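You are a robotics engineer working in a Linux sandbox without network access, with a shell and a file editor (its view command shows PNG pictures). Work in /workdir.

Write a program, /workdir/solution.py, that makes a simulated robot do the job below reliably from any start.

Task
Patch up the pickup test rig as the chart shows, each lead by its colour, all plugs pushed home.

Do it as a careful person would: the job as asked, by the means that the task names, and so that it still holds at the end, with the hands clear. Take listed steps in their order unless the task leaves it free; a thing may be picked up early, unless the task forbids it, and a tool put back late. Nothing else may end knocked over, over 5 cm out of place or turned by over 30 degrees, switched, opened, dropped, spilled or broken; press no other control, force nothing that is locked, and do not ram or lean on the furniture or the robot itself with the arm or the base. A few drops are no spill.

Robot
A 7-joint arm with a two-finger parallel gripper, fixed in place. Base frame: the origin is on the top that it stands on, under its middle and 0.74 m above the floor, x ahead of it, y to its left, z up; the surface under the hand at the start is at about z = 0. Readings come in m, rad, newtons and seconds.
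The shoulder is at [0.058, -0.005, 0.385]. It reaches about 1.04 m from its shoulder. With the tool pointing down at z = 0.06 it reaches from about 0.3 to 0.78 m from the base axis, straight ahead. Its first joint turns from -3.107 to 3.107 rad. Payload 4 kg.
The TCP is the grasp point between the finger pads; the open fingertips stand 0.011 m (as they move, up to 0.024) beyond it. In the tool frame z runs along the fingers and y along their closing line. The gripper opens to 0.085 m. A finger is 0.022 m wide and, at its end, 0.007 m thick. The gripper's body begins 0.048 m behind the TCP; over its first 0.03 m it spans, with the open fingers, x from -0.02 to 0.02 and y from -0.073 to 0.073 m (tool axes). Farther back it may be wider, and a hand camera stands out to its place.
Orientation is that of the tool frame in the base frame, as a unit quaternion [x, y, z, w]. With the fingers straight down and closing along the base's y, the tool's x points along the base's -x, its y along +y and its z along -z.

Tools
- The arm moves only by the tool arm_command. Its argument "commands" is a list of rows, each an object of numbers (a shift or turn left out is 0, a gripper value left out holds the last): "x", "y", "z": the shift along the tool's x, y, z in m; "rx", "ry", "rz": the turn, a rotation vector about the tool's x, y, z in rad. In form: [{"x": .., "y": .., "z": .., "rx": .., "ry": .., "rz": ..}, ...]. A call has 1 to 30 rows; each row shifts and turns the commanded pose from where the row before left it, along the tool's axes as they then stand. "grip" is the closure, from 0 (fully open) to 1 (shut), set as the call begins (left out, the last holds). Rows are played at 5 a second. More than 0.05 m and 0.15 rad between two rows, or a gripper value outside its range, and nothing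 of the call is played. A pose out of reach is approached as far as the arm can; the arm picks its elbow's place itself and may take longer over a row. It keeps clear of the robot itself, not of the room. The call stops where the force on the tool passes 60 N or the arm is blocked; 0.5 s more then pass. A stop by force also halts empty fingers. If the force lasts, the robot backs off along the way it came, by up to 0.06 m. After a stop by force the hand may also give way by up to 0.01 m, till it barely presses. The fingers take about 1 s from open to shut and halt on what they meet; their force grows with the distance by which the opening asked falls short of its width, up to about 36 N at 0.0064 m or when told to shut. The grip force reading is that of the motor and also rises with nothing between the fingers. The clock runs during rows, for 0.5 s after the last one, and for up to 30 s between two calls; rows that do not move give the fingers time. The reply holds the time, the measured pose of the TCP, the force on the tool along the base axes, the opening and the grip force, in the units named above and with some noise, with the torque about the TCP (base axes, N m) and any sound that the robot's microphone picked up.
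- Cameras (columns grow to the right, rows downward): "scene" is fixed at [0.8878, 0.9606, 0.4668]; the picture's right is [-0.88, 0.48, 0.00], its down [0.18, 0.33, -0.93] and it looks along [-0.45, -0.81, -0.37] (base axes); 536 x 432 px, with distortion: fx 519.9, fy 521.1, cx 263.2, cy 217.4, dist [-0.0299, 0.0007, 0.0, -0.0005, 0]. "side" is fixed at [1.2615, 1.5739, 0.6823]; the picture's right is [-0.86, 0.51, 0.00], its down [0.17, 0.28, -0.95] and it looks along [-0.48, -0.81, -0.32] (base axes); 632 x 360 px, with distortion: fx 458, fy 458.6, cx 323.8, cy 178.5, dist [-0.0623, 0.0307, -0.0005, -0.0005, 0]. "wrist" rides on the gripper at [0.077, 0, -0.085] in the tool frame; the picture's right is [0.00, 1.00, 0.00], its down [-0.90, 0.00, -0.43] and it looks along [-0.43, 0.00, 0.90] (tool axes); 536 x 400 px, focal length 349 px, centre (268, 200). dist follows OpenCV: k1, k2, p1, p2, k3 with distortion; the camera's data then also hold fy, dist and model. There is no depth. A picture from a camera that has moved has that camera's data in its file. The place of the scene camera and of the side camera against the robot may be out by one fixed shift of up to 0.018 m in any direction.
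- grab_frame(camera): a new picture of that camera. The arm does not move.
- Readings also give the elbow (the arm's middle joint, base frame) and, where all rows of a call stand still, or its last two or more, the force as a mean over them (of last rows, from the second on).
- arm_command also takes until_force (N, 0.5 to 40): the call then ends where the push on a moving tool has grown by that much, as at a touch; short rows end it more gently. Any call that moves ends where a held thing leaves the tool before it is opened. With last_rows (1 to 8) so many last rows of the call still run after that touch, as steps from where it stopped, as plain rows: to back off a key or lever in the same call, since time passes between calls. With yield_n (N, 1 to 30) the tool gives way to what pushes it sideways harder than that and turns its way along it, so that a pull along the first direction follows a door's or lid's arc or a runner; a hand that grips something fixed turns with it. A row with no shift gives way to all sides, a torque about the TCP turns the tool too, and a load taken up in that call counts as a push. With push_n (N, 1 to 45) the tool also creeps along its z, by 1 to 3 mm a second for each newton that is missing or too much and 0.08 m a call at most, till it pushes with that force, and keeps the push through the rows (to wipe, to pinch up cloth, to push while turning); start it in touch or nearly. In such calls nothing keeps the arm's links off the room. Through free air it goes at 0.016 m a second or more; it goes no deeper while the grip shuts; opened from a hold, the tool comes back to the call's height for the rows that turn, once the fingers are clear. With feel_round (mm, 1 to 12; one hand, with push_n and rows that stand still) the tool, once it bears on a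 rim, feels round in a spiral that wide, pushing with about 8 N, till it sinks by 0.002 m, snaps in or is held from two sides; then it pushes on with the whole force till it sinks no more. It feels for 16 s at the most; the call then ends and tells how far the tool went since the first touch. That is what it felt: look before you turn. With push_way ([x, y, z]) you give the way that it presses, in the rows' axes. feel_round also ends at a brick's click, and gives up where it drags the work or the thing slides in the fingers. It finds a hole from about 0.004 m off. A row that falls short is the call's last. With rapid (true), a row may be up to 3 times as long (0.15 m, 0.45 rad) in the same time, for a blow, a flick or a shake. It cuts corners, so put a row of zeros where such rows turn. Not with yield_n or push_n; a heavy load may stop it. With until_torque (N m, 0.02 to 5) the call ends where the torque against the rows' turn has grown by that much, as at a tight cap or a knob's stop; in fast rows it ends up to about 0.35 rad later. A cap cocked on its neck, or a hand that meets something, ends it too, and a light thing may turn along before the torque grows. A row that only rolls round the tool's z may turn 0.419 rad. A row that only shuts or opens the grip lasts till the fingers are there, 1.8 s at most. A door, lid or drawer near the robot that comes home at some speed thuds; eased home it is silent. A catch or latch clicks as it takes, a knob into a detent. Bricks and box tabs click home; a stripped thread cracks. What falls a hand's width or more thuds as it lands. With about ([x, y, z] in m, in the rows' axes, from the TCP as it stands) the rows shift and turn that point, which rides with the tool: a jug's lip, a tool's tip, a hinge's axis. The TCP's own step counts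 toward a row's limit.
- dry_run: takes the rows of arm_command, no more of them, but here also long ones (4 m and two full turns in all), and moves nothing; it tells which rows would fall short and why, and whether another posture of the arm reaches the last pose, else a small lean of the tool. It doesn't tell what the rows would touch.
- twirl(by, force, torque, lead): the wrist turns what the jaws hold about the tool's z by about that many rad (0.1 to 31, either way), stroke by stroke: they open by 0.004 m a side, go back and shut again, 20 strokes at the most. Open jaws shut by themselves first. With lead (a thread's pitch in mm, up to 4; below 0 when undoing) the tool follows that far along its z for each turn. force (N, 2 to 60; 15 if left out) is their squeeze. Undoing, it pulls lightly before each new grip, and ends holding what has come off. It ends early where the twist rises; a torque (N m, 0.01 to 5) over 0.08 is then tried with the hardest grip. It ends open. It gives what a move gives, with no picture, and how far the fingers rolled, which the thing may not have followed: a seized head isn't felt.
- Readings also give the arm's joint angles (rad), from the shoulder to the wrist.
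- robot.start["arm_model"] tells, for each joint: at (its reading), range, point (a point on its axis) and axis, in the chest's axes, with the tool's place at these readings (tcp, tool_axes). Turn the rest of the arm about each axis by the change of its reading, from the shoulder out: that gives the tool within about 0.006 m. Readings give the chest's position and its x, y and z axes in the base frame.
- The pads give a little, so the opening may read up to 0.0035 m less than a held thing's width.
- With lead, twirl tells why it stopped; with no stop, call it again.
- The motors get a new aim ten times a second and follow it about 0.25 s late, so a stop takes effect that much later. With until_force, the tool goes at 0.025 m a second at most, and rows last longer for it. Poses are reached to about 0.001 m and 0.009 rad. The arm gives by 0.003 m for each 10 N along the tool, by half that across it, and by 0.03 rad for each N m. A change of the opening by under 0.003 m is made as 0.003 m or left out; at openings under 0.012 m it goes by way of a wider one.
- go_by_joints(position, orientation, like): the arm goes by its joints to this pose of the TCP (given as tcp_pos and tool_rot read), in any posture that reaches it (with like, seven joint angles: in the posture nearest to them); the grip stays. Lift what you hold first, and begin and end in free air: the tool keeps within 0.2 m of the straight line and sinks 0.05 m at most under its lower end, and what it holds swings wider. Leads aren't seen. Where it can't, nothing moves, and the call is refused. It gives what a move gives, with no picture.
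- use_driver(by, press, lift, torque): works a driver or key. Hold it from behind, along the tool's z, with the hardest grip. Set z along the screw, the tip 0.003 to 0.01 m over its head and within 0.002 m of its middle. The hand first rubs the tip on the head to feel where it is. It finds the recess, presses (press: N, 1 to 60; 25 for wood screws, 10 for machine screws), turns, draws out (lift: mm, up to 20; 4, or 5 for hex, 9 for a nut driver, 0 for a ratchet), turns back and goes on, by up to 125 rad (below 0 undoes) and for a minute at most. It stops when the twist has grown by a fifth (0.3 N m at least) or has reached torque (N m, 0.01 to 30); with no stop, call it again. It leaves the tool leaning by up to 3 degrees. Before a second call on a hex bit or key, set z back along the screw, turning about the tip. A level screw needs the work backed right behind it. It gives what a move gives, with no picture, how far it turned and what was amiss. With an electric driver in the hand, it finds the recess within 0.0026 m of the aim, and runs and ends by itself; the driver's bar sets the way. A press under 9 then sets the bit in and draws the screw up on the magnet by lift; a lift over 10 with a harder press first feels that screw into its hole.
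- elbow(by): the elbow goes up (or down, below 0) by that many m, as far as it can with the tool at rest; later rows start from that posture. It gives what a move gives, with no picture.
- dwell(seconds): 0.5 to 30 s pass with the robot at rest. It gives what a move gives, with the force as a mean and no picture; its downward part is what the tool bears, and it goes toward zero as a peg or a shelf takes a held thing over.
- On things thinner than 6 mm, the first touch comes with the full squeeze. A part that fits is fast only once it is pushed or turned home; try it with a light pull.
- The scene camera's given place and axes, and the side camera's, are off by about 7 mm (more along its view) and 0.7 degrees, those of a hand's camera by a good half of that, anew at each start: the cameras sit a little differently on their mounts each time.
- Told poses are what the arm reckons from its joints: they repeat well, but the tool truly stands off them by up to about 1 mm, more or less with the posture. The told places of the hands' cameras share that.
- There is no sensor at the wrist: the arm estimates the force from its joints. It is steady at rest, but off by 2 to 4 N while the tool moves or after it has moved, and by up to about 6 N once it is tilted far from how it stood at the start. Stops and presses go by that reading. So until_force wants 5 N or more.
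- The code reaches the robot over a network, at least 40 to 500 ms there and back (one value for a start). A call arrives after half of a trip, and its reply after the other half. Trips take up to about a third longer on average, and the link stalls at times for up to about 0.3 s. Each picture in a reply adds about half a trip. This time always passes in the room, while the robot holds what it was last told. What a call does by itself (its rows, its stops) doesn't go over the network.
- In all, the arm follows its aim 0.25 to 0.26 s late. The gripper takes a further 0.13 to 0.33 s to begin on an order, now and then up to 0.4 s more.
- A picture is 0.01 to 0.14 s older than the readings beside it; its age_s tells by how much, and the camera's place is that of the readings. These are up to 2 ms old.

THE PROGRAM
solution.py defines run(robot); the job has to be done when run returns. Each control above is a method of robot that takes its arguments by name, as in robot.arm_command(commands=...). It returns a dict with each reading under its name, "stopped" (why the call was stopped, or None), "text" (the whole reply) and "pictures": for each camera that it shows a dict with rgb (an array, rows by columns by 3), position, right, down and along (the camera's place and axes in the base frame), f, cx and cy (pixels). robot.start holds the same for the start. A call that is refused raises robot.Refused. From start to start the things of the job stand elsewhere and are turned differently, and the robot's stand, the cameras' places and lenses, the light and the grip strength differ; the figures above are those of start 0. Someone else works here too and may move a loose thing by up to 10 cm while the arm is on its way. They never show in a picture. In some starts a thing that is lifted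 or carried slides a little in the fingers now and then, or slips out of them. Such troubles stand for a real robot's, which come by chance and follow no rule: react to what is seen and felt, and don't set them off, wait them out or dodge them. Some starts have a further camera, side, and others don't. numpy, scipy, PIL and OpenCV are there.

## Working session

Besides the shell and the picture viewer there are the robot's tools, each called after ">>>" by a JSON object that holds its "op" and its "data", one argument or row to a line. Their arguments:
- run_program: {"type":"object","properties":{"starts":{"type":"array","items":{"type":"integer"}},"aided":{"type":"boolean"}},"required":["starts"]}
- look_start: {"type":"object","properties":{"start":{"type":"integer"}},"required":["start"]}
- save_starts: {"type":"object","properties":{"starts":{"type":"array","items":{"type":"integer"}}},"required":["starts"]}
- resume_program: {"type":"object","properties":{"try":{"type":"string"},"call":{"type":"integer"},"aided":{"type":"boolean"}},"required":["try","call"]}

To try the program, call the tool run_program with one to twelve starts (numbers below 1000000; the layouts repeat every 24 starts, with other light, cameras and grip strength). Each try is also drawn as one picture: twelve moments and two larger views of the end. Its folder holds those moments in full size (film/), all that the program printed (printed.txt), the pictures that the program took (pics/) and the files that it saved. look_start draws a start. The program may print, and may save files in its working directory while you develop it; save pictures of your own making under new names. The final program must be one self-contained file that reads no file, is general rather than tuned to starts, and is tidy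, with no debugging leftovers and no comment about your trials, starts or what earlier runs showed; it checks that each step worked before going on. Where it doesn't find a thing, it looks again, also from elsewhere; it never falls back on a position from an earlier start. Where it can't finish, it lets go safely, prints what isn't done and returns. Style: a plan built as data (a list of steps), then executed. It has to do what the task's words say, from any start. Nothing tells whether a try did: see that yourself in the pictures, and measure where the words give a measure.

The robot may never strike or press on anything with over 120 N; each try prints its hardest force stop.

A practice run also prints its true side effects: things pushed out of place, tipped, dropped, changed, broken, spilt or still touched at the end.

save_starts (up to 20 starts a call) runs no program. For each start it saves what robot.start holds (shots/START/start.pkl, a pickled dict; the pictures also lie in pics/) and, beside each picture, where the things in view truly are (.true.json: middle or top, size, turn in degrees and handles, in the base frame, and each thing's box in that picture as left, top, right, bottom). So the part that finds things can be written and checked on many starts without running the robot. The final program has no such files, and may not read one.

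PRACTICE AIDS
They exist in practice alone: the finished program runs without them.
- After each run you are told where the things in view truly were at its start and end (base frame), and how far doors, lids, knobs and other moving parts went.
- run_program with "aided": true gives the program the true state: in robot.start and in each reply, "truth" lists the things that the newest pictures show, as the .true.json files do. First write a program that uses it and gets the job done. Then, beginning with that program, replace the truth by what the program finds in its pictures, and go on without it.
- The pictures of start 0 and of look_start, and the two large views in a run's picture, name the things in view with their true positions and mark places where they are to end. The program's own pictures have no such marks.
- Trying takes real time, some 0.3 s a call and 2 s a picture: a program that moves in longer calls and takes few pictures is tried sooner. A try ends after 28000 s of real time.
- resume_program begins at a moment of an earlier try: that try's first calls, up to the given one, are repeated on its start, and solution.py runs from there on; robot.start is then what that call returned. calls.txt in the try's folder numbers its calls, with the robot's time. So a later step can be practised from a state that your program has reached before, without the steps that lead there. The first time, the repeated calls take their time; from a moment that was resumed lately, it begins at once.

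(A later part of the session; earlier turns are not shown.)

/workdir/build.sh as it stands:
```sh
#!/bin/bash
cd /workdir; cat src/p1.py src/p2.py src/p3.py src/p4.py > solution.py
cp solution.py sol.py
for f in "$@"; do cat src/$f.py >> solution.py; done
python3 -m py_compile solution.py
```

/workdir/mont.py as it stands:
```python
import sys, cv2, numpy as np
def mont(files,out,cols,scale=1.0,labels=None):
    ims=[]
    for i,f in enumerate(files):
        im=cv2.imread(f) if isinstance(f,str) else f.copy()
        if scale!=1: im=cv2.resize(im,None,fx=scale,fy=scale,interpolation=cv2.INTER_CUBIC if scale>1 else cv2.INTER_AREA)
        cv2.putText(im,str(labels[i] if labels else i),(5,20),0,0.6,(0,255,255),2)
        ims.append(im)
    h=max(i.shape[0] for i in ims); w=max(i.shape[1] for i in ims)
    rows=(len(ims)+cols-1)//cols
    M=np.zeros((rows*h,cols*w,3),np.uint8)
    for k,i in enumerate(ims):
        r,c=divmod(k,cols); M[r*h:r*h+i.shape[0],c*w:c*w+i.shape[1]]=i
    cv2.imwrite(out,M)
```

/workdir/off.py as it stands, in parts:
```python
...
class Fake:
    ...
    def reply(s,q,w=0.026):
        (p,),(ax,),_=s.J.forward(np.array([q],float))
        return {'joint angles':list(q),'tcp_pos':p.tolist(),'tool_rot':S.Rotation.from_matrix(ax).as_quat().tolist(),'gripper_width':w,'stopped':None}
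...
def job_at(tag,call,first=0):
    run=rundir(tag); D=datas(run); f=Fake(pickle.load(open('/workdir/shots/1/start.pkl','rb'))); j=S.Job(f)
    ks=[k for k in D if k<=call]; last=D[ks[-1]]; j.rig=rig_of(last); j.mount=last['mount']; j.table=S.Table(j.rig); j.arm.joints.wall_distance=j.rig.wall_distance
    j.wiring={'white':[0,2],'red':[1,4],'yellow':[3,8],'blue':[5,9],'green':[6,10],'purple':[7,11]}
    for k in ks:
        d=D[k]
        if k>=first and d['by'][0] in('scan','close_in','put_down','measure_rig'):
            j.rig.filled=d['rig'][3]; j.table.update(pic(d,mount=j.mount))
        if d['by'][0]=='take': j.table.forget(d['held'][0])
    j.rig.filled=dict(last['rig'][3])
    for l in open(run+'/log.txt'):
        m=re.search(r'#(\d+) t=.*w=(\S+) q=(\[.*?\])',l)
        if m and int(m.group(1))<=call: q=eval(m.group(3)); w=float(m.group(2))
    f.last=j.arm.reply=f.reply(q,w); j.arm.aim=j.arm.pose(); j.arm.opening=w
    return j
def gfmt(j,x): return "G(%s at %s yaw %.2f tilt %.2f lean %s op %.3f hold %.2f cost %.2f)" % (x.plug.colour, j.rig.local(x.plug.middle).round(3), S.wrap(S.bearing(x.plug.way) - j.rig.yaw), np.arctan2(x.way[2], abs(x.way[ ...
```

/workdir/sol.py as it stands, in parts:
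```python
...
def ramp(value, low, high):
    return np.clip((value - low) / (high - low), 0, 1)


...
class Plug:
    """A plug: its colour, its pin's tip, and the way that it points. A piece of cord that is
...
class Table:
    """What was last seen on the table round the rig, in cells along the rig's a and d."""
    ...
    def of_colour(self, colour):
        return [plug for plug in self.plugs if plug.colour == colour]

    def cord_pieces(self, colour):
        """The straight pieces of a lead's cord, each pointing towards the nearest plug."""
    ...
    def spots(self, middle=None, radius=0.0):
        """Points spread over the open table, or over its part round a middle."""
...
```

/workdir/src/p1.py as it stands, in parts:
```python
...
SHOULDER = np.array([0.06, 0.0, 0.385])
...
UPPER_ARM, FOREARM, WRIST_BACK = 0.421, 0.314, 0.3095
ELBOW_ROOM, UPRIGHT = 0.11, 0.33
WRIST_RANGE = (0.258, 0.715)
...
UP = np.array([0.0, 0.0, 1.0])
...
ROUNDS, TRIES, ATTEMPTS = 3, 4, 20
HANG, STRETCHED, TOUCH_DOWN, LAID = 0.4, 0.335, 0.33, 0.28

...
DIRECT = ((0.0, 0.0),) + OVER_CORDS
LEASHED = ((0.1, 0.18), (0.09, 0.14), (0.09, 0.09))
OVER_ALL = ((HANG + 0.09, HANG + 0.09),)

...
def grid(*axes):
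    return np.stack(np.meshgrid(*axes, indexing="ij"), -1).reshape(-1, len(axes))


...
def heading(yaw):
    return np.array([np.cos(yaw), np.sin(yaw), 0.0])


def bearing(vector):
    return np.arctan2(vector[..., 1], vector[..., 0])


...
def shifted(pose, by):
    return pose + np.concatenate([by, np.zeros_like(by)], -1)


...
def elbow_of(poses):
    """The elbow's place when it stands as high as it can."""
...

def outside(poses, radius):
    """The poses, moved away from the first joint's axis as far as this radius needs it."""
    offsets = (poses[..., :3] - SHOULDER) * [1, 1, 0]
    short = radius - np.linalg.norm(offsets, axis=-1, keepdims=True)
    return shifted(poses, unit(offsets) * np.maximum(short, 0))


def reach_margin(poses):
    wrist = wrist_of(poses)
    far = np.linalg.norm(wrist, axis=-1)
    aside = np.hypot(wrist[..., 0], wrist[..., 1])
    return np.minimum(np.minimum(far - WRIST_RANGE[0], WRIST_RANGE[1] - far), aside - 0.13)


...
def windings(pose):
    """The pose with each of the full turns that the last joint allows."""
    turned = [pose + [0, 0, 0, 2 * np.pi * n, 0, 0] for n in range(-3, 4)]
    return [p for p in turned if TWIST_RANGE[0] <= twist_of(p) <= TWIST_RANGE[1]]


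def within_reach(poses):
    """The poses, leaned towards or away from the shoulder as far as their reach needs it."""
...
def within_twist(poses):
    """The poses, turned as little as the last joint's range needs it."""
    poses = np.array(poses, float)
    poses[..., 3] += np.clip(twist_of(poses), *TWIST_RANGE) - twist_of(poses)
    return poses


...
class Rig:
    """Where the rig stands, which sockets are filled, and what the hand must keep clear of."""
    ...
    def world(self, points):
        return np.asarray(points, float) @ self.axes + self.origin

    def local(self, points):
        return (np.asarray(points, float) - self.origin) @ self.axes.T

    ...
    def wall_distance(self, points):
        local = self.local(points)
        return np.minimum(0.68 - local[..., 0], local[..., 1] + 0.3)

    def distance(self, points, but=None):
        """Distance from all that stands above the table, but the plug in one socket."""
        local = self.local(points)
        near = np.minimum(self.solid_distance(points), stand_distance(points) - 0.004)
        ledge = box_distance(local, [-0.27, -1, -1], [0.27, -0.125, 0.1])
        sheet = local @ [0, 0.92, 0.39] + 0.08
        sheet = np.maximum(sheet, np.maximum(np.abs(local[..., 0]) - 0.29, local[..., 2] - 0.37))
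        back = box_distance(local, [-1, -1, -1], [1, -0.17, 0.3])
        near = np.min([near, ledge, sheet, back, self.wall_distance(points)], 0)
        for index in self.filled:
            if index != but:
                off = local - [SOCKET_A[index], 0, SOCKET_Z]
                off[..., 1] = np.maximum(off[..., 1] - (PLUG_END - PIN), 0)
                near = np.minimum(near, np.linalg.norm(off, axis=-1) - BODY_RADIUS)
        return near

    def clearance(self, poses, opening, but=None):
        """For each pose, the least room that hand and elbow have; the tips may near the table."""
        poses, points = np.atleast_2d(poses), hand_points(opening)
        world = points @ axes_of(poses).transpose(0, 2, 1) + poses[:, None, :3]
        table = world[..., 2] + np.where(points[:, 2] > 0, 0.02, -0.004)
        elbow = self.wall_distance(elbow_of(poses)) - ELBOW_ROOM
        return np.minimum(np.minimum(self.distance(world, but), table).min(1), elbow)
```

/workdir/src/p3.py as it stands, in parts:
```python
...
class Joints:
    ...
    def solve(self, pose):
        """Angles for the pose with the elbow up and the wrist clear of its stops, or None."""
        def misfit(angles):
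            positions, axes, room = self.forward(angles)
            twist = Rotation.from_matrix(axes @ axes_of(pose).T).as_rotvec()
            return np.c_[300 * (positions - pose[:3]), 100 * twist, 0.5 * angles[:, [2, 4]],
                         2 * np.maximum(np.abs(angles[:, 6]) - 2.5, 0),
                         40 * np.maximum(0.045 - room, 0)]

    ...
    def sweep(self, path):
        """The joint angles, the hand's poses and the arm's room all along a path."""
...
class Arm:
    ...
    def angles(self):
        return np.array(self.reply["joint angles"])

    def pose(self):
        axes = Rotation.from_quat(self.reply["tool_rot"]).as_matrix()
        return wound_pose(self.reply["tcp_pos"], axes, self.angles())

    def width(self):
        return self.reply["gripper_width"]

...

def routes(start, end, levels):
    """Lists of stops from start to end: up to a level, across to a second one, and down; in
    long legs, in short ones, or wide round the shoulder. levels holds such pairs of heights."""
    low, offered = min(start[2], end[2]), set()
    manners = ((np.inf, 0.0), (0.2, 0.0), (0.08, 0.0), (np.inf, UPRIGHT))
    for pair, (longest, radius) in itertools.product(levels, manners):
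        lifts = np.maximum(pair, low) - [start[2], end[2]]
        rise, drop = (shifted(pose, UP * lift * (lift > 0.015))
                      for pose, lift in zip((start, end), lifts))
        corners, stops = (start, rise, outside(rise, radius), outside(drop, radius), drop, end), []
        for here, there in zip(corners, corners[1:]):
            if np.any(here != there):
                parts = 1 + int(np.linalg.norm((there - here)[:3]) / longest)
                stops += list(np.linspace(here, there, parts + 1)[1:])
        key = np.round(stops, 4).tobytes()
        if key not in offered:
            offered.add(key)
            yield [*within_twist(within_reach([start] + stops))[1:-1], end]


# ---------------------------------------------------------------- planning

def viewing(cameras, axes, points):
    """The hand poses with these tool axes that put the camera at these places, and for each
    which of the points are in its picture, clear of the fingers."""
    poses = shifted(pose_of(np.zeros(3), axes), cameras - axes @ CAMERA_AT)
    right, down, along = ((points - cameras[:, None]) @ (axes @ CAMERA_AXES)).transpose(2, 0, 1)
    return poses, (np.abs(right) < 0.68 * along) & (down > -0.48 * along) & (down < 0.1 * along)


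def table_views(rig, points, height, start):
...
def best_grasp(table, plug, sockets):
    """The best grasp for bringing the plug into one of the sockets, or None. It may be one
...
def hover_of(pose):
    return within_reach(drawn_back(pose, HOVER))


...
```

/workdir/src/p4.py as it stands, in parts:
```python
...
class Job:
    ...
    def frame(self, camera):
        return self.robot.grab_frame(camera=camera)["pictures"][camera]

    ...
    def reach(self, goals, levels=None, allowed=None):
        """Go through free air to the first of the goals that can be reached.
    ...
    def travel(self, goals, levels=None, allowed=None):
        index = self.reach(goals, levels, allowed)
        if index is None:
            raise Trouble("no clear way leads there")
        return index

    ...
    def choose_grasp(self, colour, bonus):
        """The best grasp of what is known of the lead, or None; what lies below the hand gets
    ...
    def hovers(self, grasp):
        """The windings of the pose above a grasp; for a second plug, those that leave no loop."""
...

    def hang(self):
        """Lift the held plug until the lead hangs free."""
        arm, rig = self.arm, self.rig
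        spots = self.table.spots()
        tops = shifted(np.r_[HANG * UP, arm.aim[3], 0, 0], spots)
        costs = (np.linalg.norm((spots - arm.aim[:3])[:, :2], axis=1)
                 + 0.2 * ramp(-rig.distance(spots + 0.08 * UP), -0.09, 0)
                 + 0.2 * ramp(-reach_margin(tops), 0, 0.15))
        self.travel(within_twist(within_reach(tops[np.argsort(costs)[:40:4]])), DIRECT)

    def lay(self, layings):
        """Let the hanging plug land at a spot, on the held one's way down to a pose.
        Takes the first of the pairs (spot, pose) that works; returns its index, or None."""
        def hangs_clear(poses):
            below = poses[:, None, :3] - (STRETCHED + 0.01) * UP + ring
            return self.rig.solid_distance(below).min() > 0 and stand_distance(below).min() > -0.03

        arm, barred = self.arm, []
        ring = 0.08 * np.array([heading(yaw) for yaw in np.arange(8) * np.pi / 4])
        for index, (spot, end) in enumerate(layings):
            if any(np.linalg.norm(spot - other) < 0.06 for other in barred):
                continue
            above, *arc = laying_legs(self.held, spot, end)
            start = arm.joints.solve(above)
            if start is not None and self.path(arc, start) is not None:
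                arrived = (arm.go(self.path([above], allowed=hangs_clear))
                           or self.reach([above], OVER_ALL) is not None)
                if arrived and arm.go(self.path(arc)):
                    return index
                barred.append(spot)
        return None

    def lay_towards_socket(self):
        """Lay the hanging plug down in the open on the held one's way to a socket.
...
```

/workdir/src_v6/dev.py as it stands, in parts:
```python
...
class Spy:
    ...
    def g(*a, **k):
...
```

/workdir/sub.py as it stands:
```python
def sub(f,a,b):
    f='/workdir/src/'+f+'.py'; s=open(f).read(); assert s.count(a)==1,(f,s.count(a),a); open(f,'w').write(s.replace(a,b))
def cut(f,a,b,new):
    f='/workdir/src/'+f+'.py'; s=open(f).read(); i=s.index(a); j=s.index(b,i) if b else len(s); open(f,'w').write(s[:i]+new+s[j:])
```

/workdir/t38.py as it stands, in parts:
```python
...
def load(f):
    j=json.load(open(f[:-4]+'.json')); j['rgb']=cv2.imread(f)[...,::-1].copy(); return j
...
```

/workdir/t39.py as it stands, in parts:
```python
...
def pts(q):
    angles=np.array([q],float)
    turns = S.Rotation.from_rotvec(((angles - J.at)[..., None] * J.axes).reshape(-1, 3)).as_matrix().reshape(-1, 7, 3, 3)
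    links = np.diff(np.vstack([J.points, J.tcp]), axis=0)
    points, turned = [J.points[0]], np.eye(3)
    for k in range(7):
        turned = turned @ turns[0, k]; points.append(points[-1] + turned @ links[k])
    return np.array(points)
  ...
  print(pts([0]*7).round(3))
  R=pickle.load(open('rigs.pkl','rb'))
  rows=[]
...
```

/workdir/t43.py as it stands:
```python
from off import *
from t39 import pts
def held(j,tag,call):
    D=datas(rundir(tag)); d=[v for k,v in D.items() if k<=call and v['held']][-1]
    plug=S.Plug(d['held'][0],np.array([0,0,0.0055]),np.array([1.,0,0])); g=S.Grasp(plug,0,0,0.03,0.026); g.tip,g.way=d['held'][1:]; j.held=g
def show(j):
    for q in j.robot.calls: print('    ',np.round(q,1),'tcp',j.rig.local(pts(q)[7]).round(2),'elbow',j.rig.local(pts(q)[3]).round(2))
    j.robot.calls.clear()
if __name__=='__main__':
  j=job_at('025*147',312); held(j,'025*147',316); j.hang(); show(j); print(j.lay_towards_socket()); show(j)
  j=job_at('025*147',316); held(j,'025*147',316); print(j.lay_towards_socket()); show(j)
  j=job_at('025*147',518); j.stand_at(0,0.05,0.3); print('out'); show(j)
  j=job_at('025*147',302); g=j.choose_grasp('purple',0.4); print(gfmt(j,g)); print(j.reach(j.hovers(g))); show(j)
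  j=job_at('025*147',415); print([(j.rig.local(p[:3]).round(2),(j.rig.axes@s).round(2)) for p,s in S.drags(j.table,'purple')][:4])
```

```bash
cd /workdir && cat > t40.py <<'E'
from off import *
import sys,time,collections
from t39 import pts
from t43 import held,show
def spy(j):
  why=[]; arm=j.arm; rig=j.rig
  def path(stops,start=None,allowed=None):
    p=arm.joints.path(arm.angles() if start is None else start,stops)
    tagg='arc' if start is not None else 'go%d'%len(stops)
    if p is None: why.append((tagg,'ik',[rig.local(s[:3]).round(2).tolist() for s in stops if arm.joints.solve(s) is None][:1])); return None
    ang,poses,room=arm.joints.sweep(p); clear=rig.clearance(poses,max(arm.opening,arm.width()))
    r=None
    if clear.min() < min(0.015,*(clear[[0,-1]]-0.002)): r=('clear',round(clear.min(),3),rig.local(poses[clear.argmin(),:3]).round(2))
    elif room[:,0].min() < min(0,*(room[[0,-1],0]-0.002)): r=('pole',round(room[:,0].min(),3),p.round(1).tolist())
    elif room[:,1].min() < min(0,room[0,1]-0.002): r=('wall',round(room[:,1].min(),3))
    elif poses[:,2].min() < min(S.TRAVEL,*poses[[0,-1],2])-0.015: r=('low',)
    elif allowed is not None and not allowed(poses): r=('allowed',)
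    why.append((tagg,r)); return None if r else p
  j.path=path; return why
if __name__=='__main__':
  tag,call=sys.argv[1],int(sys.argv[2])
  j=job_at(tag,call); held(j,tag,call); why=spy(j)
  try: print(j.lay_towards_socket())
  except S.Trouble as t: print(t)
  for w in why[:int(os.environ.get('N',25))]: print(str(w)[:330])
  print(collections.Counter((w[0],w[1] if isinstance(w[1],str) else (w[1] or ('ok',))[0]) for w in why))
E
N=12 python3 t40.py '025*147' 316
```

```text
there is no place to lay the lead
('arc', None)
('go1', ('pole', np.float64(-0.016), [[-2.0, -0.3, -0.9, 2.0, -0.3, 1.3, -1.0], [-1.0, -0.1, -0.7, 1.9, -0.2, 1.3, -0.3], [0.1, 0.1, -0.4, 1.7, -0.1, 1.3, 0.4], [1.1, 0.3, -0.2, 1.6, 0.1, 1.3, 1.1]]))
('go3', ('pole', np.float64(-0.066), [[-2.0, -0.3, -0.9, 2.0, -0.3, 1.3, -1.0], [-0.9, -0.3, -0.1, 1.9, -0.1, 1.4, -1.4], [0.2, -0.3, 0.6, 1.8, 0.2, 1.5, -1.7], [1.1, 0.3, -0.2, 1.3, 0.1, 1.6, 1.1], [1.1, 0.3, -0.2, 1.6, 0.1, 1.3, 1.1]]))
('go5', ('pole', np.float64(-0.066), [[-2.0, -0.3, -0.9, 2.0, -0.3, 1.3, -1.0], [-0.9, -0.3, -0.1, 1.9, -0.1, 1.4, -1.4], [0.2, -0.3, 0.6, 1.8, 0.2, 1.5, -1.7], [0.2, -0.4, 0.0, 1.9, 0.0, 1.6, -0.9], [1.0, -0.1, -0.0, 1.7, 0.0, 1.6, -0.1], [1.1, 0.3, -0.2, 1.3, 0.1, 1.6, 1.1], [1.1, 0.3, -0.2, 1.6, 0.1, 1.3, 1.1]]))
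('go12', ('pole', np.float64(-0.065), [[-2.0, -0.3, -0.9, 2.0, -0.3, 1.3, -1.0], [-0.9, -0.3, -0.1, 2.0, -0.1, 1.3, -1.4], [0.2, -0.3, 0.7, 1.9, 0.2, 1.4, -1.7], [0.2, -0.3, 0.6, 1.8, 0.2, 1.5, -1.7], [0.1, -0.4, 0.4, 1.8, 0.1, 1.6, -1.4], [0.1, -0.4, 0.1, 1.9, 0.1, 1.6, -1.1], [-0.6, 0.1, -1.2, 1.9, 0.2, 1.7, -1.4], [-1.3, 0.6,
('go4', ('pole', np.float64(-0.066), [[-2.0, -0.3, -0.9, 2.0, -0.3, 1.3, -1.0], [-0.9, -0.3, -0.1, 1.9, -0.1, 1.4, -1.4], [0.2, -0.3, 0.6, 1.8, 0.2, 1.5, -1.7], [-0.7, -0.0, 0.0, 1.6, -0.0, 1.5, -1.4], [0.2, 0.1, -0.1, 1.4, 0.0, 1.5, -0.2], [1.1, 0.3, -0.2, 1.3, 0.1, 1.6, 1.1], [1.1, 0.3, -0.2, 1.6, 0.1, 1.3, 1.1]]))
('arc', None)
('go1', ('pole', np.float64(-0.003), [[-2.0, -0.3, -0.9, 2.0, -0.3, 1.3, -1.0], [-1.0, -0.0, -0.6, 1.7, -0.2, 1.4, -0.2], [0.0, 0.3, -0.3, 1.4, -0.1, 1.4, 0.6], [1.0, 0.6, -0.0, 1.1, -0.0, 1.5, 1.3]]))
('go3', ('pole', np.float64(-0.066), [[-2.0, -0.3, -0.9, 2.0, -0.3, 1.3, -1.0], [-0.9, -0.3, -0.1, 1.9, -0.1, 1.4, -1.4], [0.2, -0.3, 0.6, 1.8, 0.2, 1.5, -1.7], [1.0, 0.6, -0.0, 0.8, -0.0, 1.8, 1.3], [1.0, 0.6, -0.0, 1.1, -0.0, 1.5, 1.3]]))
('go6', ('pole', np.float64(-0.066), [[-2.0, -0.3, -0.9, 2.0, -0.3, 1.3, -1.0], [-0.9, -0.3, -0.1, 1.9, -0.1, 1.4, -1.4], [0.2, -0.3, 0.6, 1.8, 0.2, 1.5, -1.7], [0.2, -0.3, 0.1, 1.8, 0.0, 1.6, -1.1], [0.6, -0.1, -0.0, 1.7, 0.0, 1.5, -0.5], [0.9, 0.2, 0.0, 1.4, 0.0, 1.6, 0.3], [1.0, 0.6, -0.0, 0.8, -0.0, 1.8, 1.3], [1.0, 0.6, -0.
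('go12', ('pole', np.float64(-0.065), [[-2.0, -0.3, -0.9, 2.0, -0.3, 1.3, -1.0], [-0.9, -0.3, -0.1, 2.0, -0.1, 1.3, -1.4], [0.2, -0.3, 0.7, 1.9, 0.2, 1.4, -1.7], [0.2, -0.3, 0.6, 1.8, 0.2, 1.5, -1.7], [0.1, -0.3, 0.4, 1.8, 0.1, 1.5, -1.4], [0.2, -0.3, 0.1, 1.8, 0.0, 1.6, -1.1], [0.3, -0.2, -0.0, 1.8, 0.0, 1.5, -0.8], [0.6, -0.1,
('go4', ('clear', np.float64(0.004), array([ 0.23, -0.19,  0.5 ])))
Counter({('arc', 'ok'): 12, ('go3', 'pole'): 12, ('go1', 'pole'): 9, ('go5', 'pole'): 8, ('go4', 'clear'): 6, ('go4', 'pole'): 5, ('go6', 'pole'): 5, ('go11', 'pole'): 5, ('go12', 'pole'): 3, ('go13', 'pole'): 3, ('go1', 'clear'): 2, ('go10', 'clear'): 1, ('go1', 'allowed'): 1})
```

```bash
cd /workdir && cat > e3.py <<'E'
from sub import *
cut('p1','''def outside(poses, radius):''','''def reach_margin(poses):''','''def radius_of(poses):
    """The distance from the first joint's axis."""
    return np.linalg.norm(poses[..., :2] - SHOULDER[:2], axis=-1)


''')
cut('p3','''def routes(start, end, levels):''','''# ---------------------------------------------------------------- planning''','''def routes(start, end, levels):
    """Lists of stops from start to end: up to a level, across to a second one, and down; in
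    long legs, in short ones, or on a circle round the shoulder with the upper arm upright.
    levels holds such pairs of heights, the best first."""
    def raised(pose, height):
        lift = max(height, min(start[2], end[2])) - pose[2]
        return shifted(pose, UP * lift * (lift > 0.015))

    def on_circle(pose):
        way = heading(bearing(pose[:3] - SHOULDER))
        return shifted(pose, (UPRIGHT - radius_of(pose)) * way)

    offered = set()
    for up, down in levels:
        across = [raised(start, up), raised(end, down)]
        around = [raised(start, min(up, 0.26)), *map(on_circle, across),
                  raised(end, min(down, 0.26))]
        for corners, longest in ((across, 9), (across, 0.2), (across, 0.08), (around, 9)):
            stops = []
            for here, there in zip([start, *corners], [*corners, end]):
                if np.any(here != there):
                    parts = 1 + int(np.linalg.norm((there - here)[:3]) / longest)
                    stops += list(np.linspace(here, there, parts + 1)[1:])
            key = np.round(stops, 4).tobytes()
            if key not in offered:
                offered.add(key)
                yield [*within_twist(within_reach([start] + stops))[1:-1], end]


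''')
E
python3 e3.py && ./build.sh dev && python3 t43.py
```

```text
     [-1.2  0.1 -0.1  2.3 -0.4  0.8 -0.9] tcp [ 0.38 -0.08  0.26] elbow [0.42 0.1  0.8 ]
     [-2.1 -0.3 -0.9  2.  -0.3  1.4 -1.1] tcp [ 0.38 -0.08  0.4 ] elbow [0.26 0.2  0.78]Traceback (most recent call last):
  File "/workdir/t43.py", line 10, in <module>
    j=job_at('025*147',312); held(j,'025*147',316); j.hang(); show(j); print(j.lay_towards_socket()); show(j)
                                                                             ~~~~~~~~~~~~~~~~~~~~^^
  File "/workdir/sol.py", line 1783, in lay_towards_socket
    raise Trouble("there is no place to lay the lead")
sol.Trouble: there is no place to lay the lead
```

```bash
cd /workdir && N=200 python3 t40.py '025*147' 316 | grep -E "go[45]'|Counter" | cut -c1-330 | head -14
```

```text
('go5', ('pole', np.float64(-0.066), [[-2.0, -0.3, -0.9, 2.0, -0.3, 1.3, -1.0], [-0.9, -0.3, -0.1, 1.9, -0.1, 1.4, -1.4], [0.2, -0.3, 0.6, 1.8, 0.2, 1.5, -1.7], [0.2, -0.4, 0.0, 1.9, 0.0, 1.6, -0.9], [1.0, -0.1, -0.0, 1.7, 0.0, 1.6, -0.1], [1.1, 0.3, -0.2, 1.3, 0.1, 1.6, 1.1], [1.1, 0.3, -0.2, 1.6, 0.1, 1.3, 1.1]]))
('go5', ('pole', np.float64(-0.066), [[-2.0, -0.3, -0.9, 2.0, -0.3, 1.3, -1.0], [-0.9, -0.3, -0.1, 1.9, -0.1, 1.4, -1.4], [0.2, -0.3, 0.6, 1.8, 0.2, 1.5, -1.7], [0.1, -0.4, 0.0, 1.9, 0.0, 1.6, -0.8], [1.0, -0.2, -0.0, 1.8, 0.0, 1.6, -0.2], [0.8, 0.2, -0.7, 1.5, 0.1, 1.6, 0.9], [0.8, 0.2, -0.6, 1.7, 0.1, 1.3, 0.9]]))
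('go5', ('pole', np.float64(-0.066), [[-2.0, -0.3, -0.9, 2.0, -0.3, 1.3, -1.0], [-0.9, -0.3, -0.1, 1.9, -0.1, 1.4, -1.4], [0.2, -0.3, 0.6, 1.8, 0.2, 1.5, -1.7], [0.2, -0.3, 0.1, 1.8, 0.0, 1.6, -0.8], [0.7, -0.0, -0.0, 1.6, 0.0, 1.5, 0.2], [0.9, 0.4, -0.0, 1.2, -0.0, 1.6, 1.5], [0.9, 0.4, -0.0, 1.4, -0.0, 1.4, 1.5]]))
('go5', ('pole', np.float64(-0.066), [[-2.0, -0.3, -0.9, 2.0, -0.3, 1.3, -1.0], [-0.9, -0.3, -0.1, 1.9, -0.1, 1.4, -1.4], [0.2, -0.3, 0.6, 1.8, 0.2, 1.5, -1.7], [0.1, -0.5, 0.1, 1.9, 0.0, 1.6, -0.7], [-0.6, 0.6, -2.5, 1.8, 0.4, 1.8, -1.0], [0.2, 0.4, -1.6, 1.8, 0.3, 1.7, -0.6], [1.1, 0.2, -0.6, 1.7, 0.3, 1.7, -0.2], [2.0, -0.0, 
('go5', ('pole', np.float64(-0.066), [[-2.0, -0.3, -0.9, 2.0, -0.3, 1.3, -1.0], [-0.9, -0.3, -0.1, 1.9, -0.1, 1.4, -1.4], [0.2, -0.3, 0.6, 1.8, 0.2, 1.5, -1.7], [0.2, -0.3, 0.1, 1.8, 0.0, 1.6, -0.8], [0.8, -0.1, -0.0, 1.7, 0.0, 1.5, 0.1], [1.0, 0.3, -0.0, 1.3, -0.0, 1.6, 1.4], [1.0, 0.3, -0.0, 1.5, -0.0, 1.3, 1.4]]))
('go5', ('pole', np.float64(-0.066), [[-2.0, -0.3, -0.9, 2.0, -0.3, 1.3, -1.0], [-0.9, -0.3, -0.1, 1.9, -0.1, 1.4, -1.4], [0.2, -0.3, 0.6, 1.8, 0.2, 1.5, -1.7], [0.2, -0.2, 0.1, 1.8, 0.0, 1.5, -0.7], [0.6, 0.1, 0.0, 1.5, 0.0, 1.5, 0.3], [0.8, 0.4, -0.0, 1.0, -0.0, 1.7, 1.6], [0.8, 0.4, -0.0, 1.3, -0.0, 1.4, 1.6]]))
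('go5', ('pole', np.float64(-0.066), [[-2.0, -0.3, -0.9, 2.0, -0.3, 1.3, -1.0], [-0.9, -0.3, -0.1, 1.9, -0.1, 1.4, -1.4], [0.2, -0.3, 0.6, 1.8, 0.2, 1.5, -1.7], [0.2, -0.2, 0.1, 1.7, 0.0, 1.5, -0.7], [0.5, 0.1, 0.0, 1.5, 0.0, 1.5, 0.4], [0.7, 0.5, -0.0, 0.9, -0.0, 1.7, 1.7], [0.7, 0.5, -0.0, 1.2, -0.0, 1.4, 1.7]]))
Counter({('go3', 'pole'): 24, ('arc', 'ok'): 12, ('go1', 'pole'): 9, ('go5', 'pole'): 7, ('go6', 'pole'): 5, ('go11', 'pole'): 5, ('go12', 'pole'): 3, ('go13', 'pole'): 3, ('go1', 'clear'): 2, ('go10', 'clear'): 1, ('go1', 'allowed'): 1})
```

```bash
cd /workdir && N=200 python3 t40.py '025*147' 316 | grep -E "go3'" | cut -c1-330 | sed -n '2p;4p;6p'
```

```text
('go3', ('pole', np.float64(-0.007), [[-2.0, -0.3, -0.9, 2.0, -0.3, 1.3, -1.0], [-1.4, -0.2, -0.4, 1.8, -0.2, 1.4, -1.2], [-0.7, -0.0, 0.0, 1.6, -0.0, 1.5, -1.4], [-0.1, 0.0, -0.4, 1.6, 0.0, 1.5, -0.2], [0.5, 0.1, -0.8, 1.5, 0.1, 1.6, 1.0], [1.1, 0.3, -0.2, 1.6, 0.1, 1.3, 1.1]]))
('go3', ('pole', np.float64(-0.007), [[-2.0, -0.3, -0.9, 2.0, -0.3, 1.3, -1.0], [-1.4, -0.2, -0.4, 1.8, -0.2, 1.4, -1.2], [-0.7, -0.0, 0.0, 1.6, -0.0, 1.5, -1.4], [0.1, 0.0, 0.0, 1.6, -0.0, 1.5, -0.1], [1.0, 0.0, -0.0, 1.6, -0.0, 1.6, 1.3], [1.0, 0.6, -0.0, 1.1, -0.0, 1.5, 1.3]]))
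('go3', ('pole', np.float64(-0.007), [[-2.0, -0.3, -0.9, 2.0, -0.3, 1.3, -1.0], [-1.4, -0.2, -0.4, 1.8, -0.2, 1.4, -1.2], [-0.7, -0.0, 0.0, 1.6, -0.0, 1.5, -1.4], [0.3, 0.1, -1.1, 1.5, 0.1, 1.6, 0.9], [0.8, 0.2, -0.6, 1.7, 0.1, 1.3, 0.9]]))
```

```bash
cd /workdir && cat > e4.py <<'E'
from sub import *
sub('p4','''        """Lift the held plug until the lead hangs free."""''','''        """Lift the held plug until the lead hangs free, far enough out for an upright arm."""''')
sub('p4','''                 + 0.2 * ramp(-reach_margin(tops), 0, 0.15))''','''                 + 0.2 * ramp(-reach_margin(tops), 0, 0.15)
                 + 2 * np.maximum(UPRIGHT - 0.02 - radius_of(spots), 0))''')
E
python3 e4.py && ./build.sh dev && sed -i "s/^  j=job_at('025\*147',316); held.*$//" t43.py && python3 t43.py
```

```text
     [-1.2  0.1 -0.1  2.3 -0.4  0.8 -0.9] tcp [ 0.38 -0.08  0.26] elbow [0.42 0.1  0.8 ]
     [-2.1 -0.3 -0.9  2.  -0.3  1.4 -1.1] tcp [ 0.38 -0.08  0.4 ] elbow [0.26 0.2  0.78]Traceback (most recent call last):
  File "/workdir/t43.py", line 10, in <module>
    j=job_at('025*147',312); held(j,'025*147',316); j.hang(); show(j); print(j.lay_towards_socket()); show(j)
                                                                             ~~~~~~~~~~~~~~~~~~~~^^
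  File "/workdir/sol.py", line 1784, in lay_towards_socket
    raise Trouble("there is no place to lay the lead")
sol.Trouble: there is no place to lay the lead
```

```bash
cd /workdir && sed -i 's/+ 2 \* np.maximum(UPRIGHT - 0.02 - radius_of(spots), 0))/+ 5 * np.maximum(UPRIGHT - 0.02 - radius_of(spots), 0))/' src/p4.py && ./build.sh dev && python3 t43.py
```

```text
     [-1.2  0.1 -0.1  2.3 -0.4  0.8 -0.9] tcp [ 0.38 -0.08  0.26] elbow [0.42 0.1  0.8 ]
     [-1.3  0.  -0.   1.9 -0.   1.3 -1. ] tcp [ 0.54 -0.12  0.4 ] elbow [0.4  0.15 0.81]
(7, array([ 0.3803,  0.1596,  0.0628, -0.789 , -0.2488, -0.247 ]))
     [-1.3 -0.   0.   1.6 -0.   1.6 -1. ] tcp [ 0.54 -0.12  0.49] elbow [0.4  0.16 0.81]
     [-0.3  0.1 -0.3  1.5  0.   1.6 -0. ] tcp [ 0.15 -0.08  0.49] elbow [0.39 0.12 0.8 ]
     [ 0.8  0.2 -0.7  1.5  0.1  1.6  0.9] tcp [0.09 0.34 0.49] elbow [0.33 0.14 0.8 ]
     [ 0.8  0.2 -0.6  1.7  0.1  1.3  0.9] tcp [0.09 0.34 0.4 ] elbow [0.32 0.15 0.8 ]
     [ 1.   0.2 -0.4  1.9  0.1  1.1  0.9] tcp [0.09 0.34 0.33] elbow [0.3  0.16 0.8 ]
     [ 1.1  0.2 -0.1  2.   0.1  1.   1.1] tcp [0.08 0.25 0.32] elbow [0.31 0.17 0.8 ]
     [1.1 0.3 0.1 2.1 0.2 0.9 1.2] tcp [0.07 0.17 0.27] elbow [0.29 0.18 0.79]
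     [1.1 0.4 0.2 2.2 0.3 0.6 1.2] tcp [0.06 0.11 0.2 ] elbow [0.22 0.2  0.77]
     [1.2 0.7 0.5 2.2 0.2 0.3 1.3] tcp [0.05 0.08 0.11] elbow [0.13 0.27 0.69]
out
     [-1.6  0.4  0.1  2.3 -0.3  0.7 -0.3] tcp [ 0.53 -0.05  0.19] elbow [0.53 0.03 0.77]
     [-1.   0.2 -0.1  2.5 -0.3  0.7  0.5] tcp [ 0.36 -0.02  0.23] elbow [0.41 0.09 0.8 ]
     [-0.4  0.1 -0.   2.4 -0.2  0.7  0.6] tcp [ 0.28 -0.03  0.24] elbow [0.38 0.11 0.8 ]
     [ 0.1  0.  -0.   2.4 -0.1  0.6  0.8] tcp [0.18 0.02 0.26] elbow [0.38 0.14 0.81]
     [ 0.5  0.3 -0.   1.8 -0.   1.   1.8] tcp [-0.    0.05  0.3 ] elbow [0.26 0.11 0.78]
G(purple at [ 0.383 -0.091  0.003] yaw 1.62 tilt -0.26 lean [-0.19  0.18] op 0.026 hold 0.17 cost 3.09) INDIRECT CORD
0
     [0.3 0.2 0.  2.1 0.  0.8 2. ] tcp [0.14 0.01 0.26] elbow [0.31 0.1  0.79]
     [-0.3  0.1  0.1  2.3  0.3  0.8 -2.2] tcp [ 0.36 -0.09  0.26] elbow [0.37 0.09 0.8 ]
     [-0.1  0.8  0.4  2.5  0.   0.  -2. ] tcp [ 0.36 -0.09  0.08] elbow [ 0.21 -0.08  0.69]
[]
```

```bash
cd /workdir && cat > e5.py <<'E'
from sub import *
sub('p1','''local[..., 1] + 0.3)''','''local[..., 1] + 0.35)''')
sub('p1','''back, self.wall_distance(points)], 0)''','''back, self.wall_distance(points) - 0.035], 0)''')
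sub('p4','''                 + 5 * np.maximum(UPRIGHT - 0.02 - radius_of(spots), 0))''','''                 + 5 * np.maximum(0.29 - radius_of(spots), 0))''')
E
python3 e5.py && ./build.sh dev && python3 t43.py
```

```text
     [-1.3  0.2 -0.   2.3 -0.2  0.7 -0.9] tcp [ 0.46 -0.09  0.24] elbow [0.43 0.08 0.8 ]
     [-1.3 -0.   0.   1.9 -0.   1.3 -1. ] tcp [ 0.54 -0.1   0.4 ] elbow [0.39 0.16 0.81]Traceback (most recent call last):
  File "/workdir/t43.py", line 10, in <module>
    j=job_at('025*147',312); held(j,'025*147',316); j.hang(); show(j); print(j.lay_towards_socket()); show(j)
                                                                             ~~~~~~~~~~~~~~~~~~~~^^
  File "/workdir/sol.py", line 1784, in lay_towards_socket
    raise Trouble("there is no place to lay the lead")
sol.Trouble: there is no place to lay the lead
```

```bash
cd /workdir && nproc && free -g | head -2 && cat > mc.py <<'E'
import os
os.environ['OMP_NUM_THREADS']='1'; os.environ['OPENBLAS_NUM_THREADS']='1'
from off import *
import sys,time,collections,multiprocessing as mp
cv2.setNumThreads(1)
R=pickle.load(open('rigs.pkl','rb')); ST=pickle.load(open('shots/1/start.pkl','rb')); ST.pop('pictures',None)
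W={'white':[0,2],'red':[1,4],'yellow':[3,8],'blue':[5,9],'green':[6,10],'purple':[7,11]}
def fresh(lay):
    f=Fake(ST); j=S.Job(f); j.rig=S.Rig(*R[lay][:3]); j.table=S.Table(j.rig); j.table.cells[:]=1; j.wiring=W
    j.arm.joints.wall_distance=j.rig.wall_distance; return j
def put(j,pose,w):
    q=j.arm.joints.solve(pose)
    if q is None: return False
    j.robot.last=j.arm.reply=j.robot.reply(q,w); j.arm.aim=j.arm.pose(); j.arm.opening=0.0; return True
def trial(a):
    lay,seed=a; rng=np.random.default_rng(seed*100+lay); j=fresh(lay); sp=j.table.spots(); loc=j.rig.local(sp)
    sp=sp[(np.abs(loc[:,0])<0.45)&(loc[:,1]<0.33)&(S.radius_of(sp)<0.33+0.35*(seed%3==0))]
    col=list(W)[rng.integers(6)]
    for _ in range(6):
        m=sp[rng.integers(len(sp))]+S.UP*0.0055; way=S.heading(rng.uniform(-np.pi,np.pi))
        plug=S.Plug(col,m+way*0.0275,way); g=S.best_grasp(j.table,plug,W[col])
        if g and g.direct: break
    else: return lay,seed,'nograsp',None,0
    hs=S.windings(S.hover_of(g.pose)); h=hs[rng.integers(len(hs))]
    if not put(j,h,0.0108): return lay,seed,'noik',None,0
    g.pose[3]=h[3]; j.held=g; t=time.time(); where=j.rig.local(m)[:2].round(2)
    try: j.hang()
    except S.Trouble: return lay,seed,'hang',where,0
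    top=j.rig.local(j.arm.aim[:3])[:2].round(2); q=j.arm.angles().round(1)
    try: j.lay_towards_socket()
    except S.Trouble: return lay,seed,'lay',(where,top,q),time.time()-t
    return lay,seed,'ok',(np.linalg.norm(top-where),len(j.robot.calls),q[1]<-0.15),time.time()-t
if __name__=='__main__':
    n=int(sys.argv[1]); L=[0,1,2,3,4,5,7,10,13,18,20,23]
    with mp.Pool(os.cpu_count()) as p: res=p.map(trial,[(l,s) for s in range(n) for l in L],1)
    print(collections.Counter(r[2] for r in res))
    ok=np.array([r[3] for r in res if r[2]=='ok'],float); print('shift, calls, behind',ok.mean(0).round(3),ok.max(0).round(2),'time',np.mean([r[4] for r in res]).round(1))
    for r in res:
        if r[2] in('hang','lay'): print(r[:4])
E
sed -i 's/+ 5 \* np.maximum(0.29 - radius_of(spots), 0))/+ 0 * np.maximum(0.29 - radius_of(spots), 0))/' src/p4.py; ./build.sh dev; time timeout 560 python3 mc.py 10
```

```text
2
               total        used        free      shared  buff/cache   available
Mem:               3           0           3           0           0           3
Counter({'ok': 115, 'lay': 4, 'nograsp': 1})
shift, calls, behind [0.014 8.235 0.2  ] [ 0.09 15.    1.  ] time 0.5
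(20, 1, 'lay', (array([0.36, 0.12]), array([0.32, 0.1 ]), array([-2. , -0.4, -0.9,  2. , -0.3,  1.4,  1.6])))
(3, 4, 'lay', (array([0.34, 0.04]), array([0.32, 0.  ]), array([-1.8, -0.6, -0.7,  2.1, -0.4,  1.5,  1. ])))
(20, 4, 'lay', (array([0.32, 0.12]), array([0.32, 0.1 ]), array([-2. , -0.4, -0.9,  2. , -0.3,  1.4,  0.9])))
(1, 7, 'lay', (array([0.42, 0.12]), array([0.42, 0.1 ]), array([-1.8, -0.6, -0.8,  2.1, -0.4,  1.5,  0.8])))
real	1m48.411s
user	3m30.918s
sys	0m2.712s
```

```bash
cd /workdir && python3 - <<'E'
import re
s=open('mc.py').read()
s=s.replace("""    for _ in range(6):
        m=sp""","""    cf=f'tmp/mc/{lay}_{seed}.pkl'
    if os.path.exists(cf): m,g,rng=pickle.load(open(cf,'rb'))
    else:
      for _ in range(6):
        m=sp""").replace("""    else: return lay,seed,'nograsp',None,0
""","""      else: g=None
      pickle.dump((m,g,rng),open(cf,'wb'))
    if g is None: return lay,seed,'nograsp',None,0
""")
open('mc.py','w').write(s)
E
mkdir -p tmp/mc; sed -i 's/+ 0 \* np.maximum(0.29 - radius_of(spots), 0))/+ 3 * np.maximum(0.3 - radius_of(spots), 0))/' src/p4.py; ./build.sh dev; time timeout 570 python3 mc.py 30
```

```text
Counter({'ok': 359, 'nograsp': 1})
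shift, calls, behind [0.046 8.337 0.003] [ 0.25 16.    1.  ] time 0.3
real	4m53.407s
user	9m31.594s
sys	0m6.858s
```

```bash
cd /workdir && python3 t43.py
```

```text
     [-1.2  0.1 -0.1  2.3 -0.4  0.8 -0.9] tcp [ 0.38 -0.08  0.26] elbow [0.42 0.1  0.8 ]
     [-2.1 -0.3 -0.9  2.  -0.3  1.4 -1.1] tcp [ 0.38 -0.08  0.4 ] elbow [0.26 0.2  0.78]Traceback (most recent call last):
  File "/workdir/t43.py", line 10, in <module>
    j=job_at('025*147',312); held(j,'025*147',316); j.hang(); show(j); print(j.lay_towards_socket()); show(j)
                                                                             ~~~~~~~~~~~~~~~~~~~~^^
  File "/workdir/sol.py", line 1784, in lay_towards_socket
    raise Trouble("there is no place to lay the lead")
sol.Trouble: there is no place to lay the lead
```

```bash
cd /workdir && cat > e6.py <<'E'
from sub import *
cut('p4','''    def hang(self):''','''    def lay(self, layings):''','''    def hang(self):
        """Lift the held plug until the lead hangs free, far enough out for an upright arm."""
        arm, rig = self.arm, self.rig
        spots = rig.world(grid(np.arange(-0.56, 0.47, 0.02), np.arange(-0.12, 0.41, 0.02), [0]))
        solid = rig.distance(spots + 0.08 * UP)
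        tops = shifted(np.r_[0, 0, 0, arm.aim[3], 0, 0], spots)
        tops[:, 2] = np.where(solid > 0.02, HANG, HIGH)
        costs = (np.linalg.norm((spots - arm.aim[:3])[:, :2], axis=1)
                 + 0.2 * ramp(-solid, -0.09, 0) + 0.2 * ramp(-reach_margin(tops), 0, 0.15)
                 + 0.6 * ramp(-radius_of(spots), -0.3, -0.2))
        self.travel(within_twist(within_reach(tops[np.argsort(costs)[:40:4]])), DIRECT)

''')
sub('p1','''HANG, STRETCHED, TOUCH_DOWN, LAID = 0.4, 0.335, 0.33, 0.28''','''HIGH, HANG, STRETCHED, TOUCH_DOWN, LAID = 0.49, 0.4, 0.335, 0.33, 0.28''')
sub('p1','''OVER_ALL = ((HANG + 0.09, HANG + 0.09),)''','''OVER_ALL = ((HIGH, HIGH),)''')
E
python3 e6.py && ./build.sh dev && python3 t43.py
```

```text
     [-1.2  0.1 -0.1  2.3 -0.4  0.8 -0.9] tcp [ 0.38 -0.08  0.26] elbow [0.42 0.1  0.8 ]
     [-0.3 -0.1  0.3  1.9  0.   1.3 -1.7] tcp [ 0.34 -0.12  0.4 ] elbow [0.41 0.17 0.8 ]
(7, array([ 0.3803,  0.1596,  0.0628, -0.789 , -0.2488, -0.247 ]))
     [ 0.1 -0.1  0.6  1.7  0.1  1.6 -1.8] tcp [ 0.34 -0.12  0.49] elbow [0.44 0.18 0.8 ]
     [ 1.1  0.3 -0.2  1.3  0.1  1.6  1.1] tcp [0.02 0.34 0.49] elbow [0.29 0.18 0.79]
     [ 1.1  0.3 -0.2  1.6  0.1  1.3  1.1] tcp [0.02 0.34 0.4 ] elbow [0.28 0.18 0.79]
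     [ 1.1  0.3 -0.1  1.7  0.   1.1  1.1] tcp [0.02 0.34 0.33] elbow [0.26 0.19 0.78]
     [ 1.1  0.3 -0.   1.8  0.1  1.   1.2] tcp [0.03 0.25 0.32] elbow [0.28 0.18 0.79]
     [1.  0.3 0.1 2.  0.2 0.9 1.2] tcp [0.04 0.17 0.27] elbow [0.27 0.18 0.79]
     [1.1 0.5 0.2 2.1 0.3 0.6 1.2] tcp [0.05 0.11 0.2 ] elbow [0.22 0.2  0.76]
     [1.2 0.7 0.5 2.2 0.2 0.3 1.3] tcp [0.05 0.08 0.11] elbow [0.13 0.27 0.69]
out
     [-1.4  0.6  0.4  2.3 -0.6  0.7  0.1] tcp [ 0.53 -0.05  0.15] elbow [ 0.53 -0.04  0.74]
     [-1.6  0.4  0.1  2.3 -0.3  0.7 -0.3] tcp [ 0.53 -0.05  0.19] elbow [0.53 0.03 0.77]
     [-1.6  0.3 -0.1  2.4 -0.3  0.6  0.1] tcp [ 0.46 -0.04  0.21] elbow [0.48 0.07 0.79]
     [-1.2  0.2 -0.1  2.5 -0.3  0.7  0.5] tcp [ 0.38 -0.02  0.22] elbow [0.43 0.08 0.8 ]
     [-0.6  0.1 -0.   2.5 -0.3  0.7  0.6] tcp [ 0.31 -0.01  0.24] elbow [0.39 0.12 0.8 ]
     [-0.1 -0.   0.   2.5 -0.2  0.6  0.6] tcp [0.23 0.01 0.25] elbow [0.4  0.15 0.81]
     [ 0.2  0.1 -0.   2.3 -0.1  0.7  0.9] tcp [0.15 0.02 0.27] elbow [0.37 0.13 0.8 ]
     [ 0.4  0.2 -0.   2.1 -0.   0.8  1.3] tcp [0.08 0.04 0.28] elbow [0.32 0.12 0.8 ]
     [ 0.5  0.3 -0.   1.8 -0.   1.   1.8] tcp [-0.    0.05  0.3 ] elbow [0.26 0.11 0.78]
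G(purple at [ 0.323 -0.087  0.006] yaw 1.67 tilt 0.35 lean [ 0.27 -0.22] op 0.026 hold 0.39 cost 2.53)
None
[]
```

```bash
cd /workdir && cat > t44.py <<'E'
from off import *
from t39 import pts
from t40 import spy
j=job_at('025*147',302); g=j.choose_grasp('purple',0.4); print(gfmt(j,g)); why=spy(j)
for h in j.hovers(g):
    q=j.arm.joints.solve(h); print(h,q, None if q is None else j.rig.local(pts(q)[3]), j.rig.local(S.elbow_of(h)), j.rig.clearance(h,0.026))
print(j.reach(j.hovers(g)))
for w in why: print(str(w)[:150])
j=job_at('025*147',415); t=j.table
print(len(t.of_colour('purple')),len(t.cord_pieces('purple')))
E
python3 t44.py
```

```text
G(purple at [ 0.323 -0.087  0.006] yaw 1.67 tilt 0.35 lean [ 0.27 -0.22] op 0.026 hold 0.39 cost 2.53)
[ 0.2576 -0.1433  0.0827 -5.4018  0.2701 -0.2226] [-1.2255  0.7949 -0.234   2.4696 -1.4641  0.1615  0.2619] [ 0.5253 -0.1176  0.6806] [ 0.469  -0.1339  0.6855] [0.0086]
None
('go3', ('clear', np.float64(-0.029), array([ 0.3 , -0.08,  0.19])))
('go4', ('clear', np.float64(-0.015), array([ 0.31, -0.08,  0.19])))
('go6', ('clear', np.float64(-0.013), array([ 0.31, -0.07,  0.19])))
('go5', ('clear', np.float64(-0.07), array([ 0.31, -0.17,  0.19])))
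('go3', ('clear', np.float64(-0.034), array([ 0.33, -0.14,  0.16])))
('go4', ('clear', np.float64(-0.034), array([ 0.33, -0.14,  0.16])))
('go8', ('clear', np.float64(0.003), array([ 0.34, -0.1 ,  0.11])))
('go5', ('clear', np.float64(-0.034), array([ 0.33, -0.14,  0.16])))
('go3', ('clear', np.float64(-0.055), array([ 0.32, -0.16,  0.17])))
('go6', ('clear', np.float64(-0.019), array([ 0.33, -0.12,  0.14])))
('go10', ('clear', np.float64(0.002), array([ 0.34, -0.1 ,  0.11])))
('go5', ('clear', np.float64(-0.034), array([ 0.33, -0.14,  0.16])))
('go3', ('clear', np.float64(-0.08), array([ 0.32, -0.22,  0.24])))
('go6', ('clear', np.float64(-0.035), array([ 0.33, -0.14,  0.17])))
('go13', ('clear', np.float64(0.0), array([ 0.34, -0.1 ,  0.12])))
('go5', ('clear', np.float64(-0.034), array([ 0.33, -0.14,  0.16])))
2 48
```

```bash
cd /workdir && cat > e7.py <<'E'
from sub import *
sub('p1','''ELBOW_ROOM, UPRIGHT = 0.11, 0.33''','''ELBOW_ROOM, UPRIGHT = 0.095, 0.33''')
sub('p3','''40 * np.maximum(0.045 - room, 0)]''','''40 * np.maximum([0.045, 0.015] - room, 0)]''')
E
python3 e7.py && ./build.sh dev && python3 t44.py && python3 t43.py | tail -7
```

```text
G(purple at [ 0.323 -0.087  0.006] yaw 1.67 tilt 0.35 lean [ 0.27 -0.22] op 0.026 hold 0.39 cost 2.53)
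[ 0.2576 -0.1433  0.0827 -5.4018  0.2701 -0.2226] [-1.3783  0.8418 -0.4431  2.4639 -0.0655  0.0148 -1.144 ] [ 0.5721 -0.1047  0.6672] [ 0.469  -0.1339  0.6855] [0.0086]
0
('go3', ('clear', np.float64(-0.029), array([ 0.3 , -0.08,  0.19])))
('go4', ('clear', np.float64(-0.015), array([ 0.31, -0.08,  0.19])))
('go6', ('clear', np.float64(-0.013), array([ 0.31, -0.07,  0.19])))
('go5', ('clear', np.float64(-0.07), array([ 0.31, -0.17,  0.19])))
('go3', ('clear', np.float64(0.003), array([ 0.32, -0.08,  0.26])))
('go4', None)
2 48
G(purple at [ 0.323 -0.087  0.006] yaw 1.67 tilt 0.35 lean [ 0.27 -0.22] op 0.026 hold 0.39 cost 2.53)
0
     [0.3 0.2 0.  2.1 0.  0.8 2. ] tcp [0.14 0.01 0.26] elbow [0.31 0.1  0.79]
     [-0.3  0.  -0.   2.4 -0.2  0.7  0.5] tcp [ 0.25 -0.04  0.26] elbow [0.39 0.13 0.81]
     [-1.1  0.2 -0.1  2.3 -0.4  0.8 -0.9] tcp [ 0.35 -0.09  0.26] elbow [0.42 0.09 0.8 ]
     [-1.4  0.8 -0.4  2.5 -0.1  0.  -1.1] tcp [ 0.35 -0.09  0.08] elbow [ 0.57 -0.1   0.67]
[]
```

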